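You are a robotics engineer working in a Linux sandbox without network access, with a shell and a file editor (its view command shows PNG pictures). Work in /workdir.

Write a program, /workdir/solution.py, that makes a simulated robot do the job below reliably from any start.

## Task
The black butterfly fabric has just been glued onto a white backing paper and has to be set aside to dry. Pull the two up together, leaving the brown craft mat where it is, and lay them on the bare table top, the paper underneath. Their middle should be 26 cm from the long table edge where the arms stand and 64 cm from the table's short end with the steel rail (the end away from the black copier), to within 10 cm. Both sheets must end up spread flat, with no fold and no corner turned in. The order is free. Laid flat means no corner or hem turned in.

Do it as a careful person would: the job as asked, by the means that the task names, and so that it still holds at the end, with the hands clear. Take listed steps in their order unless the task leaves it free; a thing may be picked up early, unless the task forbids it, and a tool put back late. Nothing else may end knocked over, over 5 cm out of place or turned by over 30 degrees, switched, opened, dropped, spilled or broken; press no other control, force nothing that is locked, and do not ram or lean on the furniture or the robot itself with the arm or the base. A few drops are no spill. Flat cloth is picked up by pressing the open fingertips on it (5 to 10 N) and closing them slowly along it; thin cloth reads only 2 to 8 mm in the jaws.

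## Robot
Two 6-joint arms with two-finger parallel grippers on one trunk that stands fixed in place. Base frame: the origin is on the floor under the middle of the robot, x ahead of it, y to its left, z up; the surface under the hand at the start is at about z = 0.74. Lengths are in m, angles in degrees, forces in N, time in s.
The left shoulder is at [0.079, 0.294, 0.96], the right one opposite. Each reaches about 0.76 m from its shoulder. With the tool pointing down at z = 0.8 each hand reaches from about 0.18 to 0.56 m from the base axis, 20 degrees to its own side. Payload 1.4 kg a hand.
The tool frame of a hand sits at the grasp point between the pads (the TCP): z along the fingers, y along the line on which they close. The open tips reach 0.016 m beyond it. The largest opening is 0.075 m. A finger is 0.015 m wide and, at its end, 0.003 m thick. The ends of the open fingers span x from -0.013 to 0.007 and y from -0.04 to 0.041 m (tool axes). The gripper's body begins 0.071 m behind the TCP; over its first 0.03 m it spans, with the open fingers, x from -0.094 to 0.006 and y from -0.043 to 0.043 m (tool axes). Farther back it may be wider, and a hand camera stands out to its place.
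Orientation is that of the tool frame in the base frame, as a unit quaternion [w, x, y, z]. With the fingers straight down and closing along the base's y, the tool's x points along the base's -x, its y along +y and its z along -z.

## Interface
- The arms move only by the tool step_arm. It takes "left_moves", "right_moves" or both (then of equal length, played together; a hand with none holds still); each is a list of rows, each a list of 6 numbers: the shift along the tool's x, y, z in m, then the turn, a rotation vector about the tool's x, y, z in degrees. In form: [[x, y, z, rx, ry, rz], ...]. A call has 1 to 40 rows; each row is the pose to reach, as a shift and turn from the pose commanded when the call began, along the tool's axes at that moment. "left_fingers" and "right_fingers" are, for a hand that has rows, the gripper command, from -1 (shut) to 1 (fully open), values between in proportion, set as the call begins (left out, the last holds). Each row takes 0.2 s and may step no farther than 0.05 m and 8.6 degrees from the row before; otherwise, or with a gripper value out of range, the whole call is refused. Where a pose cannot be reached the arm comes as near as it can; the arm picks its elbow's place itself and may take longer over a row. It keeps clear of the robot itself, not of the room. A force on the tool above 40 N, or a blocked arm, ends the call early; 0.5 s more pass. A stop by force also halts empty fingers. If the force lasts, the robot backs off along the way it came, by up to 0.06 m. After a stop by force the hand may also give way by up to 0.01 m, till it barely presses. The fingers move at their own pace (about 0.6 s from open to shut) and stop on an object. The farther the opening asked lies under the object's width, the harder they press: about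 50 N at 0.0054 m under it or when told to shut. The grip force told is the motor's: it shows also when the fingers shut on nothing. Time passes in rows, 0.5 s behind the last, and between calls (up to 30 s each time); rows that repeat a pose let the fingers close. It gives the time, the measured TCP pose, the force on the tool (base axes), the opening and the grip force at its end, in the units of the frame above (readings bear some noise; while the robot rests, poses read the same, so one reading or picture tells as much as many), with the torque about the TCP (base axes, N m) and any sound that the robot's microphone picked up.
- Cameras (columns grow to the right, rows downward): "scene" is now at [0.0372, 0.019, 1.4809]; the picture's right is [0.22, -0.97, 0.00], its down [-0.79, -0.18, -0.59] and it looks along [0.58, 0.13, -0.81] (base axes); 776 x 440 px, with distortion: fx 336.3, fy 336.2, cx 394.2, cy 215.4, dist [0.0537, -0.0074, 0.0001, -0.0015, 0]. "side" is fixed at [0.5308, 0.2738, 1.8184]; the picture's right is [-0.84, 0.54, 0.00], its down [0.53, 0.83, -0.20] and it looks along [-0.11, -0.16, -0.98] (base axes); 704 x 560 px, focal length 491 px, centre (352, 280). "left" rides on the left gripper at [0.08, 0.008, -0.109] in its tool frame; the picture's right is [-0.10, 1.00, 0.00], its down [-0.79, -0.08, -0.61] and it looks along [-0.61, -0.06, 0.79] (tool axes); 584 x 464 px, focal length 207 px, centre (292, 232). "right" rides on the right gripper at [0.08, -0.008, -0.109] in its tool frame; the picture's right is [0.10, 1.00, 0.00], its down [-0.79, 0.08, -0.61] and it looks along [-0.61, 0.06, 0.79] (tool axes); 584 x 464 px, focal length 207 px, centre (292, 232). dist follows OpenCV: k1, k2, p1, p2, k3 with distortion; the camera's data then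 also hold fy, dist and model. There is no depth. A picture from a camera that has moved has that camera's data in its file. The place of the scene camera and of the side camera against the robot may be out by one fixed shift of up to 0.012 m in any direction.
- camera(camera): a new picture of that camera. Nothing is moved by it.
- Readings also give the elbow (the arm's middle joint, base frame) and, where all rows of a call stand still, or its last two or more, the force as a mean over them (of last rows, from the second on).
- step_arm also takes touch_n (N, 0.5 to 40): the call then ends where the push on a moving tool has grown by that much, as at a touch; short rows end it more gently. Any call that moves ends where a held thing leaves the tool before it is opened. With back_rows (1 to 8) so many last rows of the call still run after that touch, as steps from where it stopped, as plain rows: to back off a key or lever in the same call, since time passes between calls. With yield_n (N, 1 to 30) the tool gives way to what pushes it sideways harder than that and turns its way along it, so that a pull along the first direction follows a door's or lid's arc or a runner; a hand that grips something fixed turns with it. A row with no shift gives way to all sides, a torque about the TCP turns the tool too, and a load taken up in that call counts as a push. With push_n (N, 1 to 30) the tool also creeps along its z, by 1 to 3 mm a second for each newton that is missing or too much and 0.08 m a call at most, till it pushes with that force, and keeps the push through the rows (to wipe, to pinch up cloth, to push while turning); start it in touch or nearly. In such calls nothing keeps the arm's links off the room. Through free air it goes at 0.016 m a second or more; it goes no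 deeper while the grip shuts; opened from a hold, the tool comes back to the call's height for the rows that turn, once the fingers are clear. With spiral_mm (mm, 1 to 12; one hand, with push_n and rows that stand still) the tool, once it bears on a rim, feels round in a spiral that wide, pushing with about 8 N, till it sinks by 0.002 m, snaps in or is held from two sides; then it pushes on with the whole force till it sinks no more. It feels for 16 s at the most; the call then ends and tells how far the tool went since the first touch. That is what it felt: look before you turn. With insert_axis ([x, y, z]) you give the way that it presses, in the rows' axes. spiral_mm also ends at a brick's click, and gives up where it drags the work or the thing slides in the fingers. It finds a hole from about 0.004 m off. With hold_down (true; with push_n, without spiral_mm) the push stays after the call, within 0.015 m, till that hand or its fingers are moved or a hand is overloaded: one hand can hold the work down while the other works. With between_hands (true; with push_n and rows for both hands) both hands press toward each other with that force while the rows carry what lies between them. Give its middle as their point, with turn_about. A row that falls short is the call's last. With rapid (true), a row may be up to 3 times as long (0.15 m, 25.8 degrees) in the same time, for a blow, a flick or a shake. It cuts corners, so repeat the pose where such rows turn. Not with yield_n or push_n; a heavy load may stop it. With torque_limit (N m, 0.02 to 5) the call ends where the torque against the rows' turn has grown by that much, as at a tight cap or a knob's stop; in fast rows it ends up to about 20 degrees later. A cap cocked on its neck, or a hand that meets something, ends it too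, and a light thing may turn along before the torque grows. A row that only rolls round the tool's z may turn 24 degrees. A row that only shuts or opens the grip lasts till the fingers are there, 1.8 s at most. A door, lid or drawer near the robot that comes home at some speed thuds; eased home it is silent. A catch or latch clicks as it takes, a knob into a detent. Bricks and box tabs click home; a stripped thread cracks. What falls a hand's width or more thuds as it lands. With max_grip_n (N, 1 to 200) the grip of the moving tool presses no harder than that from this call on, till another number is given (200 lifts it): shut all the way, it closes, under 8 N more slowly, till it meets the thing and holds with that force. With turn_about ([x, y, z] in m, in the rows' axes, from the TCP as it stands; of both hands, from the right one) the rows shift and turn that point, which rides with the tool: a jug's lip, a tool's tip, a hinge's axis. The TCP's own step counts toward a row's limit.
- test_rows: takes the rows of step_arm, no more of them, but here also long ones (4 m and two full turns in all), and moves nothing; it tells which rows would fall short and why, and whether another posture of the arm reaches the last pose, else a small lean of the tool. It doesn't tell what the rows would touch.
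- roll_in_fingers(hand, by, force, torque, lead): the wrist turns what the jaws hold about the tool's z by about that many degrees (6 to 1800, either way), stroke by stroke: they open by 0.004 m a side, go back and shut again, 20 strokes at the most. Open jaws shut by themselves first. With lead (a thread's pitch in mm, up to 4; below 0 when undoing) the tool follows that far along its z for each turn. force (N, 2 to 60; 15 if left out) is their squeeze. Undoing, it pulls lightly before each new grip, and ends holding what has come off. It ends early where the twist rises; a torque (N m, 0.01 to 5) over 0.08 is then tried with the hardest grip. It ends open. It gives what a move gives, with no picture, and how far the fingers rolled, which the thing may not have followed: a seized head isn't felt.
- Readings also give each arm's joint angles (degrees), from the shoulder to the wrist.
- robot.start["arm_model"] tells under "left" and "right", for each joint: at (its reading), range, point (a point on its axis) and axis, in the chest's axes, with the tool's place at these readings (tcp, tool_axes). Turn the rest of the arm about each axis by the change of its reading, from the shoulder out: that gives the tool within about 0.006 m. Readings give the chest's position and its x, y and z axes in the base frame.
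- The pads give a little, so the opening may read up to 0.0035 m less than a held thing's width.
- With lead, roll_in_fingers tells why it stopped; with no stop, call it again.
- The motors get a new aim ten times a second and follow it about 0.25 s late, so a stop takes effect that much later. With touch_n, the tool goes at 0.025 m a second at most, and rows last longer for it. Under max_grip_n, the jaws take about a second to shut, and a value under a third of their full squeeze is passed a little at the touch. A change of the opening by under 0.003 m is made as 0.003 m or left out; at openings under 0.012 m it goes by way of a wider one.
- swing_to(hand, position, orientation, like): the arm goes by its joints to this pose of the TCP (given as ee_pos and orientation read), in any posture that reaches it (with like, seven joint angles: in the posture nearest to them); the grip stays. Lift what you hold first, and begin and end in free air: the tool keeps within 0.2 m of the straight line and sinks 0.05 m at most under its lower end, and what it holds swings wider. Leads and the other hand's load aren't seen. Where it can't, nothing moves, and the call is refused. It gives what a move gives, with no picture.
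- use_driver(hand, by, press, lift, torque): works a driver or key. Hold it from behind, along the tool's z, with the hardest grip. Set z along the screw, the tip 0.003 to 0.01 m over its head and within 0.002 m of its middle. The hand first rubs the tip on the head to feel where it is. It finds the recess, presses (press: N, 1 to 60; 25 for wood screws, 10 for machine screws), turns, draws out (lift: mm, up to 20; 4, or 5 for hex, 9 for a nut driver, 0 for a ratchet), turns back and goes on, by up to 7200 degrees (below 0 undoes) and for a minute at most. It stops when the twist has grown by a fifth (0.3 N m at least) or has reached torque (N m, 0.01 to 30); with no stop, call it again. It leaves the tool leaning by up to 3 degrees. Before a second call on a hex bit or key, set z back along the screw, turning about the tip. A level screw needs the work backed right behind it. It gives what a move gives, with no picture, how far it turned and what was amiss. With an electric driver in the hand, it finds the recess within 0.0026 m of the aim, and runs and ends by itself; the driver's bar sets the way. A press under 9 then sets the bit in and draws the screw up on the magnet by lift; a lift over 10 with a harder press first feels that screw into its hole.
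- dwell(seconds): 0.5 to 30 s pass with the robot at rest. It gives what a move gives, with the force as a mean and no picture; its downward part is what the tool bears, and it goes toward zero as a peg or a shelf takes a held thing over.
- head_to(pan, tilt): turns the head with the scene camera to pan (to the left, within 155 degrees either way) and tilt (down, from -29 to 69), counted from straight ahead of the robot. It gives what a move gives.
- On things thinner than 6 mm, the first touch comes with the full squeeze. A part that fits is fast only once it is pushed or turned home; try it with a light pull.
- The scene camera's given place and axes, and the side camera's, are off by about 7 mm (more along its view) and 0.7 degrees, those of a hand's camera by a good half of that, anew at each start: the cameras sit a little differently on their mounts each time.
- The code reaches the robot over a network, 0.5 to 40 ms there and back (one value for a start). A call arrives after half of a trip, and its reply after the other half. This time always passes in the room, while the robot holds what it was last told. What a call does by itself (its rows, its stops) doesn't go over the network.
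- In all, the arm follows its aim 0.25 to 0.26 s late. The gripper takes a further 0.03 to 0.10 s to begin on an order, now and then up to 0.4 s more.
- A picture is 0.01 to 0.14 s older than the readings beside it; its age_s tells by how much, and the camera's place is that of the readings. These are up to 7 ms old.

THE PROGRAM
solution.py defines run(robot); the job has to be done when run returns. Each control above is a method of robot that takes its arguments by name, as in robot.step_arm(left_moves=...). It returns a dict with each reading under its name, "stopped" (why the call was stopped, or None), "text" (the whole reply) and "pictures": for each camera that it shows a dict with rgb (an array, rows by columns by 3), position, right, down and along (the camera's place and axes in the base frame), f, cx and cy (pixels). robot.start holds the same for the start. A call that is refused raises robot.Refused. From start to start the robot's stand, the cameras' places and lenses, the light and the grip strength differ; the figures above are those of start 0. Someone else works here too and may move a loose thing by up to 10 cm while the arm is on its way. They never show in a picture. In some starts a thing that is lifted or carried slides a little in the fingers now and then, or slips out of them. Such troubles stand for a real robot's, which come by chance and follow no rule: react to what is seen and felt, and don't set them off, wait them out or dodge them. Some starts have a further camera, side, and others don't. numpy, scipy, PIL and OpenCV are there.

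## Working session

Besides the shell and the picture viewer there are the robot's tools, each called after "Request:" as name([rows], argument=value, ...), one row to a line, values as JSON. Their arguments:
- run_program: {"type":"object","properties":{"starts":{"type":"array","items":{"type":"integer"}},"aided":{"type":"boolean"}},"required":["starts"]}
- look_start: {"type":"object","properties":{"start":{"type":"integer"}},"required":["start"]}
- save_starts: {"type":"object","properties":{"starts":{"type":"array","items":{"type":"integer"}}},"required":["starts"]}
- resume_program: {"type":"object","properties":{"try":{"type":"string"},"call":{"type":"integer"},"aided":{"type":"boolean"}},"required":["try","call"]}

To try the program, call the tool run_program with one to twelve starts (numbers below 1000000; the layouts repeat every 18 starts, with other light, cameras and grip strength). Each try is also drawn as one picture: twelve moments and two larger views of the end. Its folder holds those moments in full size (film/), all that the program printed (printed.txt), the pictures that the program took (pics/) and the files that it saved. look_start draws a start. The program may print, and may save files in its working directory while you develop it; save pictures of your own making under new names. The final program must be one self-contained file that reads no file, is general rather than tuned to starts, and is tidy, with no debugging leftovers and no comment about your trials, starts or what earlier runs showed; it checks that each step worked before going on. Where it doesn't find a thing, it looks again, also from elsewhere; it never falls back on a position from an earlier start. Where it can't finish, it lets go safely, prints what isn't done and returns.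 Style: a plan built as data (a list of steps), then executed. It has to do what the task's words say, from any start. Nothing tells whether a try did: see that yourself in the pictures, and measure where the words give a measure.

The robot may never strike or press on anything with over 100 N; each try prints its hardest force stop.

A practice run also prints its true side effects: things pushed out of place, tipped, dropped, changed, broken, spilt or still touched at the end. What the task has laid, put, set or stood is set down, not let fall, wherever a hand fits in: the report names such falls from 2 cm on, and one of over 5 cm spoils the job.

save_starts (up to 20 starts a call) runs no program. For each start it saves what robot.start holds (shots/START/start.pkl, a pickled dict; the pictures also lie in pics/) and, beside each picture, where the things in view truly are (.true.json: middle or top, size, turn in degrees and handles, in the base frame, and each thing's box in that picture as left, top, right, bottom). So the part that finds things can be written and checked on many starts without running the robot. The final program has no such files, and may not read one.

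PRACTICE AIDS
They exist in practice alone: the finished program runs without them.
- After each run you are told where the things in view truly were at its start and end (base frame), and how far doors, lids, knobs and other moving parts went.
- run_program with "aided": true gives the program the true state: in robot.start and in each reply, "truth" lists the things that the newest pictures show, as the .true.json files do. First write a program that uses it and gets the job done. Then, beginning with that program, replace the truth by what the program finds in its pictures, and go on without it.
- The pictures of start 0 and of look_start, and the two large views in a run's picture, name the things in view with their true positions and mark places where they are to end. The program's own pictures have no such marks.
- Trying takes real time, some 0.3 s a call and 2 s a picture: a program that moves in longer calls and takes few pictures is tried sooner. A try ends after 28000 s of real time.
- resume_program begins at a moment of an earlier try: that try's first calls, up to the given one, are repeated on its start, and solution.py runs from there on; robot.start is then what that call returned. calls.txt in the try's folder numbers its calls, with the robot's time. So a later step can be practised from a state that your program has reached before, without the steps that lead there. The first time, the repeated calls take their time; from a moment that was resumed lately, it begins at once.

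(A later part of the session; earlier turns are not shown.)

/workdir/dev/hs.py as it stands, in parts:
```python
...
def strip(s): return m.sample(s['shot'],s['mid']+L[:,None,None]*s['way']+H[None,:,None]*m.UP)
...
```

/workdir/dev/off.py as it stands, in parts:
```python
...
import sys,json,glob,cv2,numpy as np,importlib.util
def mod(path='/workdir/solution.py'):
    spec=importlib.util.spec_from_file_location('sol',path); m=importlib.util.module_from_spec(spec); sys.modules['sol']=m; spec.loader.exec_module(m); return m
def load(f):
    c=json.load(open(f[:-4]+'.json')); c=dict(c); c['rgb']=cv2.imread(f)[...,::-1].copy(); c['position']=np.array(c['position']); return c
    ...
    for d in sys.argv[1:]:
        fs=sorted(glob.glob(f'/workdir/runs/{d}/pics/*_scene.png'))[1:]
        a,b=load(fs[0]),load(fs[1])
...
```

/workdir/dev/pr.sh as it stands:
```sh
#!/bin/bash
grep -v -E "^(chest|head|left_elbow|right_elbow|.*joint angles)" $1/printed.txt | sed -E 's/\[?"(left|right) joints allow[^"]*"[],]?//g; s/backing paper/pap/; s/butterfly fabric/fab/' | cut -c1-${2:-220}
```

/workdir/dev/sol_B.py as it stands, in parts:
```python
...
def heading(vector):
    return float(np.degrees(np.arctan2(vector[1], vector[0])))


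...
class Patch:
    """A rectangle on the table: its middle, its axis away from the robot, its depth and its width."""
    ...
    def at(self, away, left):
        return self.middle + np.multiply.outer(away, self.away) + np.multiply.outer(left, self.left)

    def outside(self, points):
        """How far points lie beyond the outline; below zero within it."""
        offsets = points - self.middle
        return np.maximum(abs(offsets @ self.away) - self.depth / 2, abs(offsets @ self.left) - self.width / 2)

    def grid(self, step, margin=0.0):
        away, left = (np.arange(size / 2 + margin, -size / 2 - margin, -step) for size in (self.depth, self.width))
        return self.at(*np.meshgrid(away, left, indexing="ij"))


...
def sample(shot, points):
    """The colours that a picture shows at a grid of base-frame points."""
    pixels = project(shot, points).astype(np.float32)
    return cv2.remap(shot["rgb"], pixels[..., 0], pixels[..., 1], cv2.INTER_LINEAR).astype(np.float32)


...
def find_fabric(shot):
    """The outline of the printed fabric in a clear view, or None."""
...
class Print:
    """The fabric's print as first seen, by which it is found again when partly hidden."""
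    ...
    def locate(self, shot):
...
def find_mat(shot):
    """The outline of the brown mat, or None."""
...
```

```bash
cd /workdir/dev; md5sum ../solution.py sol_B.py; cat > fin.py <<'E'
import glob,cv2,numpy as np
from off import mod,load
m=mod('/workdir/solution.py'); ims=[]
A=m.Patch(np.array([0.51,0.0,0.74]),m.AHEAD,0.58,1.12)
for d in sorted(glob.glob('/workdir/runs/025_start*')):
    fs=sorted(glob.glob(d+'/pics/*_scene.png')); a,z=load(fs[1]),load(fs[-1]); m0,m1=m.find_mat(a),m.find_mat(z)
    s=m.Print(a,m.find_fabric(a)).locate(z); gap=m1.outside(s.at(np.linspace(-.5,.5,33)*s.depth,-s.width/2-0.006)).min()
    print(d[-3:],'mat moved mm',((m1.middle-m0.middle)[:2]*1000).round(),'turned',round(m.heading(m1.away)-m.heading(m0.away),1),'gap to mat mm',round(gap*1000),'|',open(d+'/printed.txt').read().strip())
    im=m.sample(z,A.grid(0.0022)).astype(np.uint8).copy(); cv2.putText(im,d[-3:],(5,20),0,0.7,(255,0,255),2); ims.append(im)
cv2.imwrite('v.png',np.vstack([np.hstack(ims[i:i+3]) for i in range(0,12,3)])[...,::-1])
E
python fin.py
```

```text
441befa503a1107fc74c7279bae9757a  ../solution.py
441befa503a1107fc74c7279bae9757a  sol_B.py
400 mat moved mm [1. 0.] turned -0.4 gap to mat mm 29 | Done, 2 cm from the spot.
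401 mat moved mm [ 5. -3.] turned -0.2 gap to mat mm 30 | Done, 1 cm from the spot.
402 mat moved mm [ 2. -2.] turned 0.1 gap to mat mm 31 | Done, 0 cm from the spot.
403 mat moved mm [ 4. -0.] turned -0.0 gap to mat mm 27 | Done, 1 cm from the spot.
404 mat moved mm [ 6. -1.] turned -1.7 gap to mat mm 53 | Done, 4 cm from the spot.
405 mat moved mm [ 1. -0.] turned -0.8 gap to mat mm 48 | Done, 1 cm from the spot.
406 mat moved mm [-0. -2.] turned 0.0 gap to mat mm 25 | Done, 4 cm from the spot.
407 mat moved mm [ 6. -2.] turned -1.2 gap to mat mm 37 | Done, 2 cm from the spot.
408 mat moved mm [ 2. -0.] turned -0.5 gap to mat mm 37 | Done, 2 cm from the spot.
409 mat moved mm [ 2. -1.] turned 0.0 gap to mat mm 28 | Done, 4 cm from the spot.
410 mat moved mm [ 7. -6.] turned -1.3 gap to mat mm 66 | Done, 3 cm from the spot.
411 mat moved mm [ 4. -1.] turned -1.0 gap to mat mm 36 | Done, 2 cm from the spot.
```

View /workdir/dev/v.png

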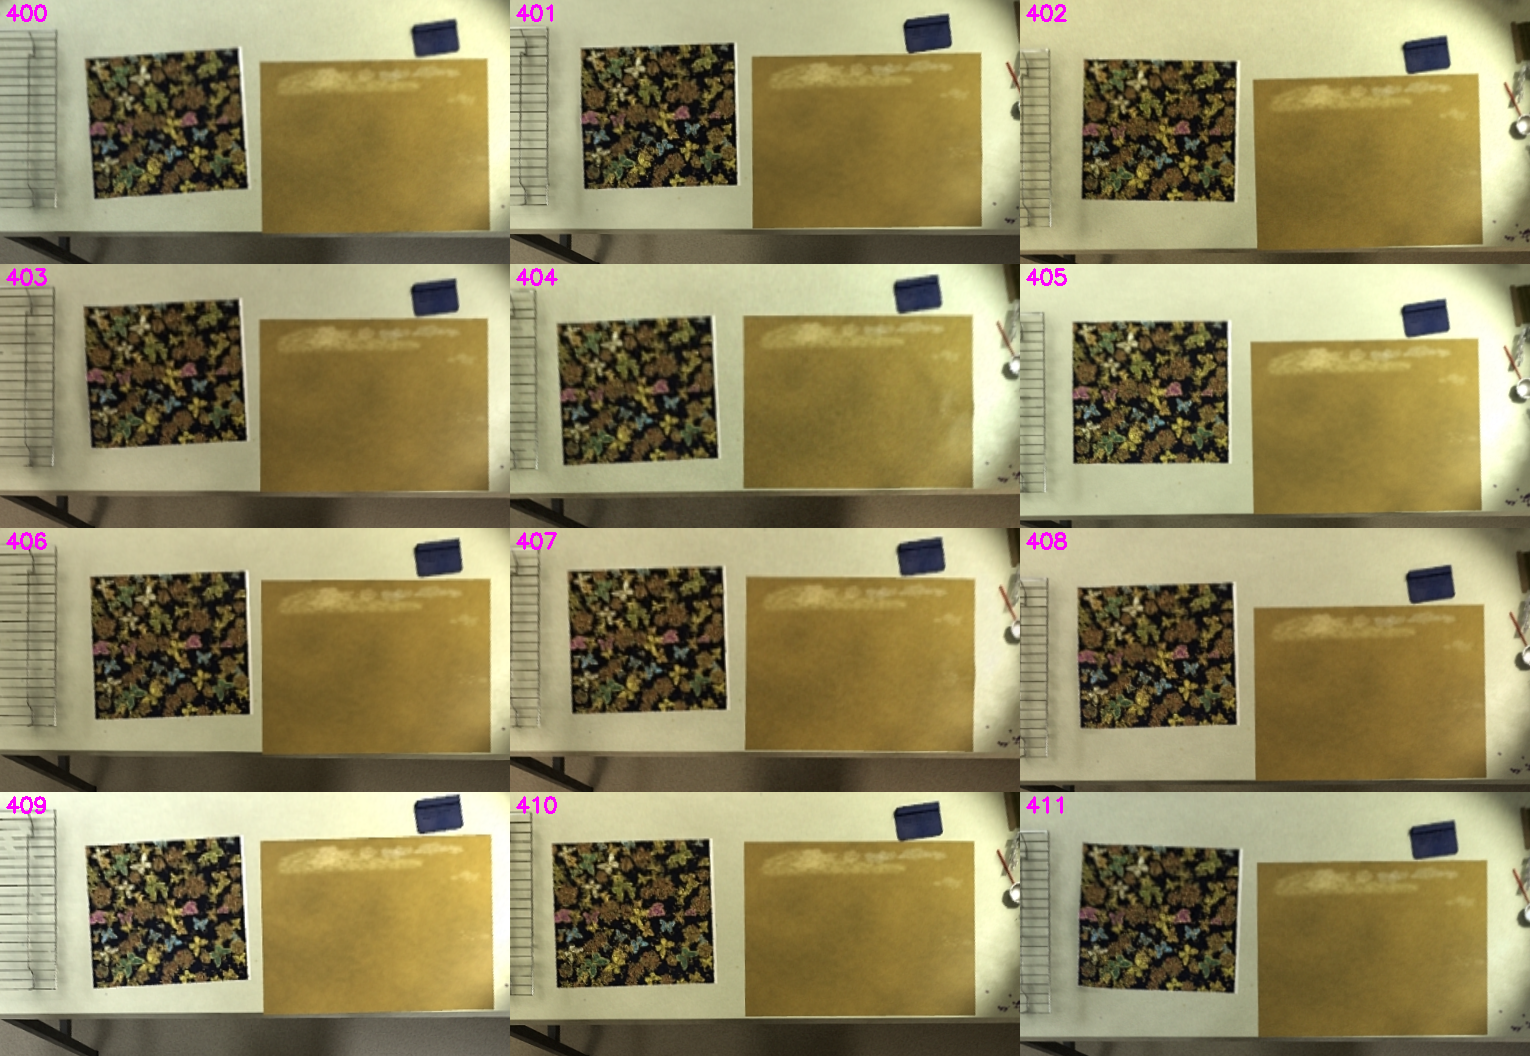

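```bash
cd /workdir && md5sum solution.py dev/sol_B.py && python3 -c "import ast;ast.parse(open('solution.py').read());print('parses')"
```

```text
441befa503a1107fc74c7279bae9757a  solution.py
441befa503a1107fc74c7279bae9757a  dev/sol_B.py
parses
```

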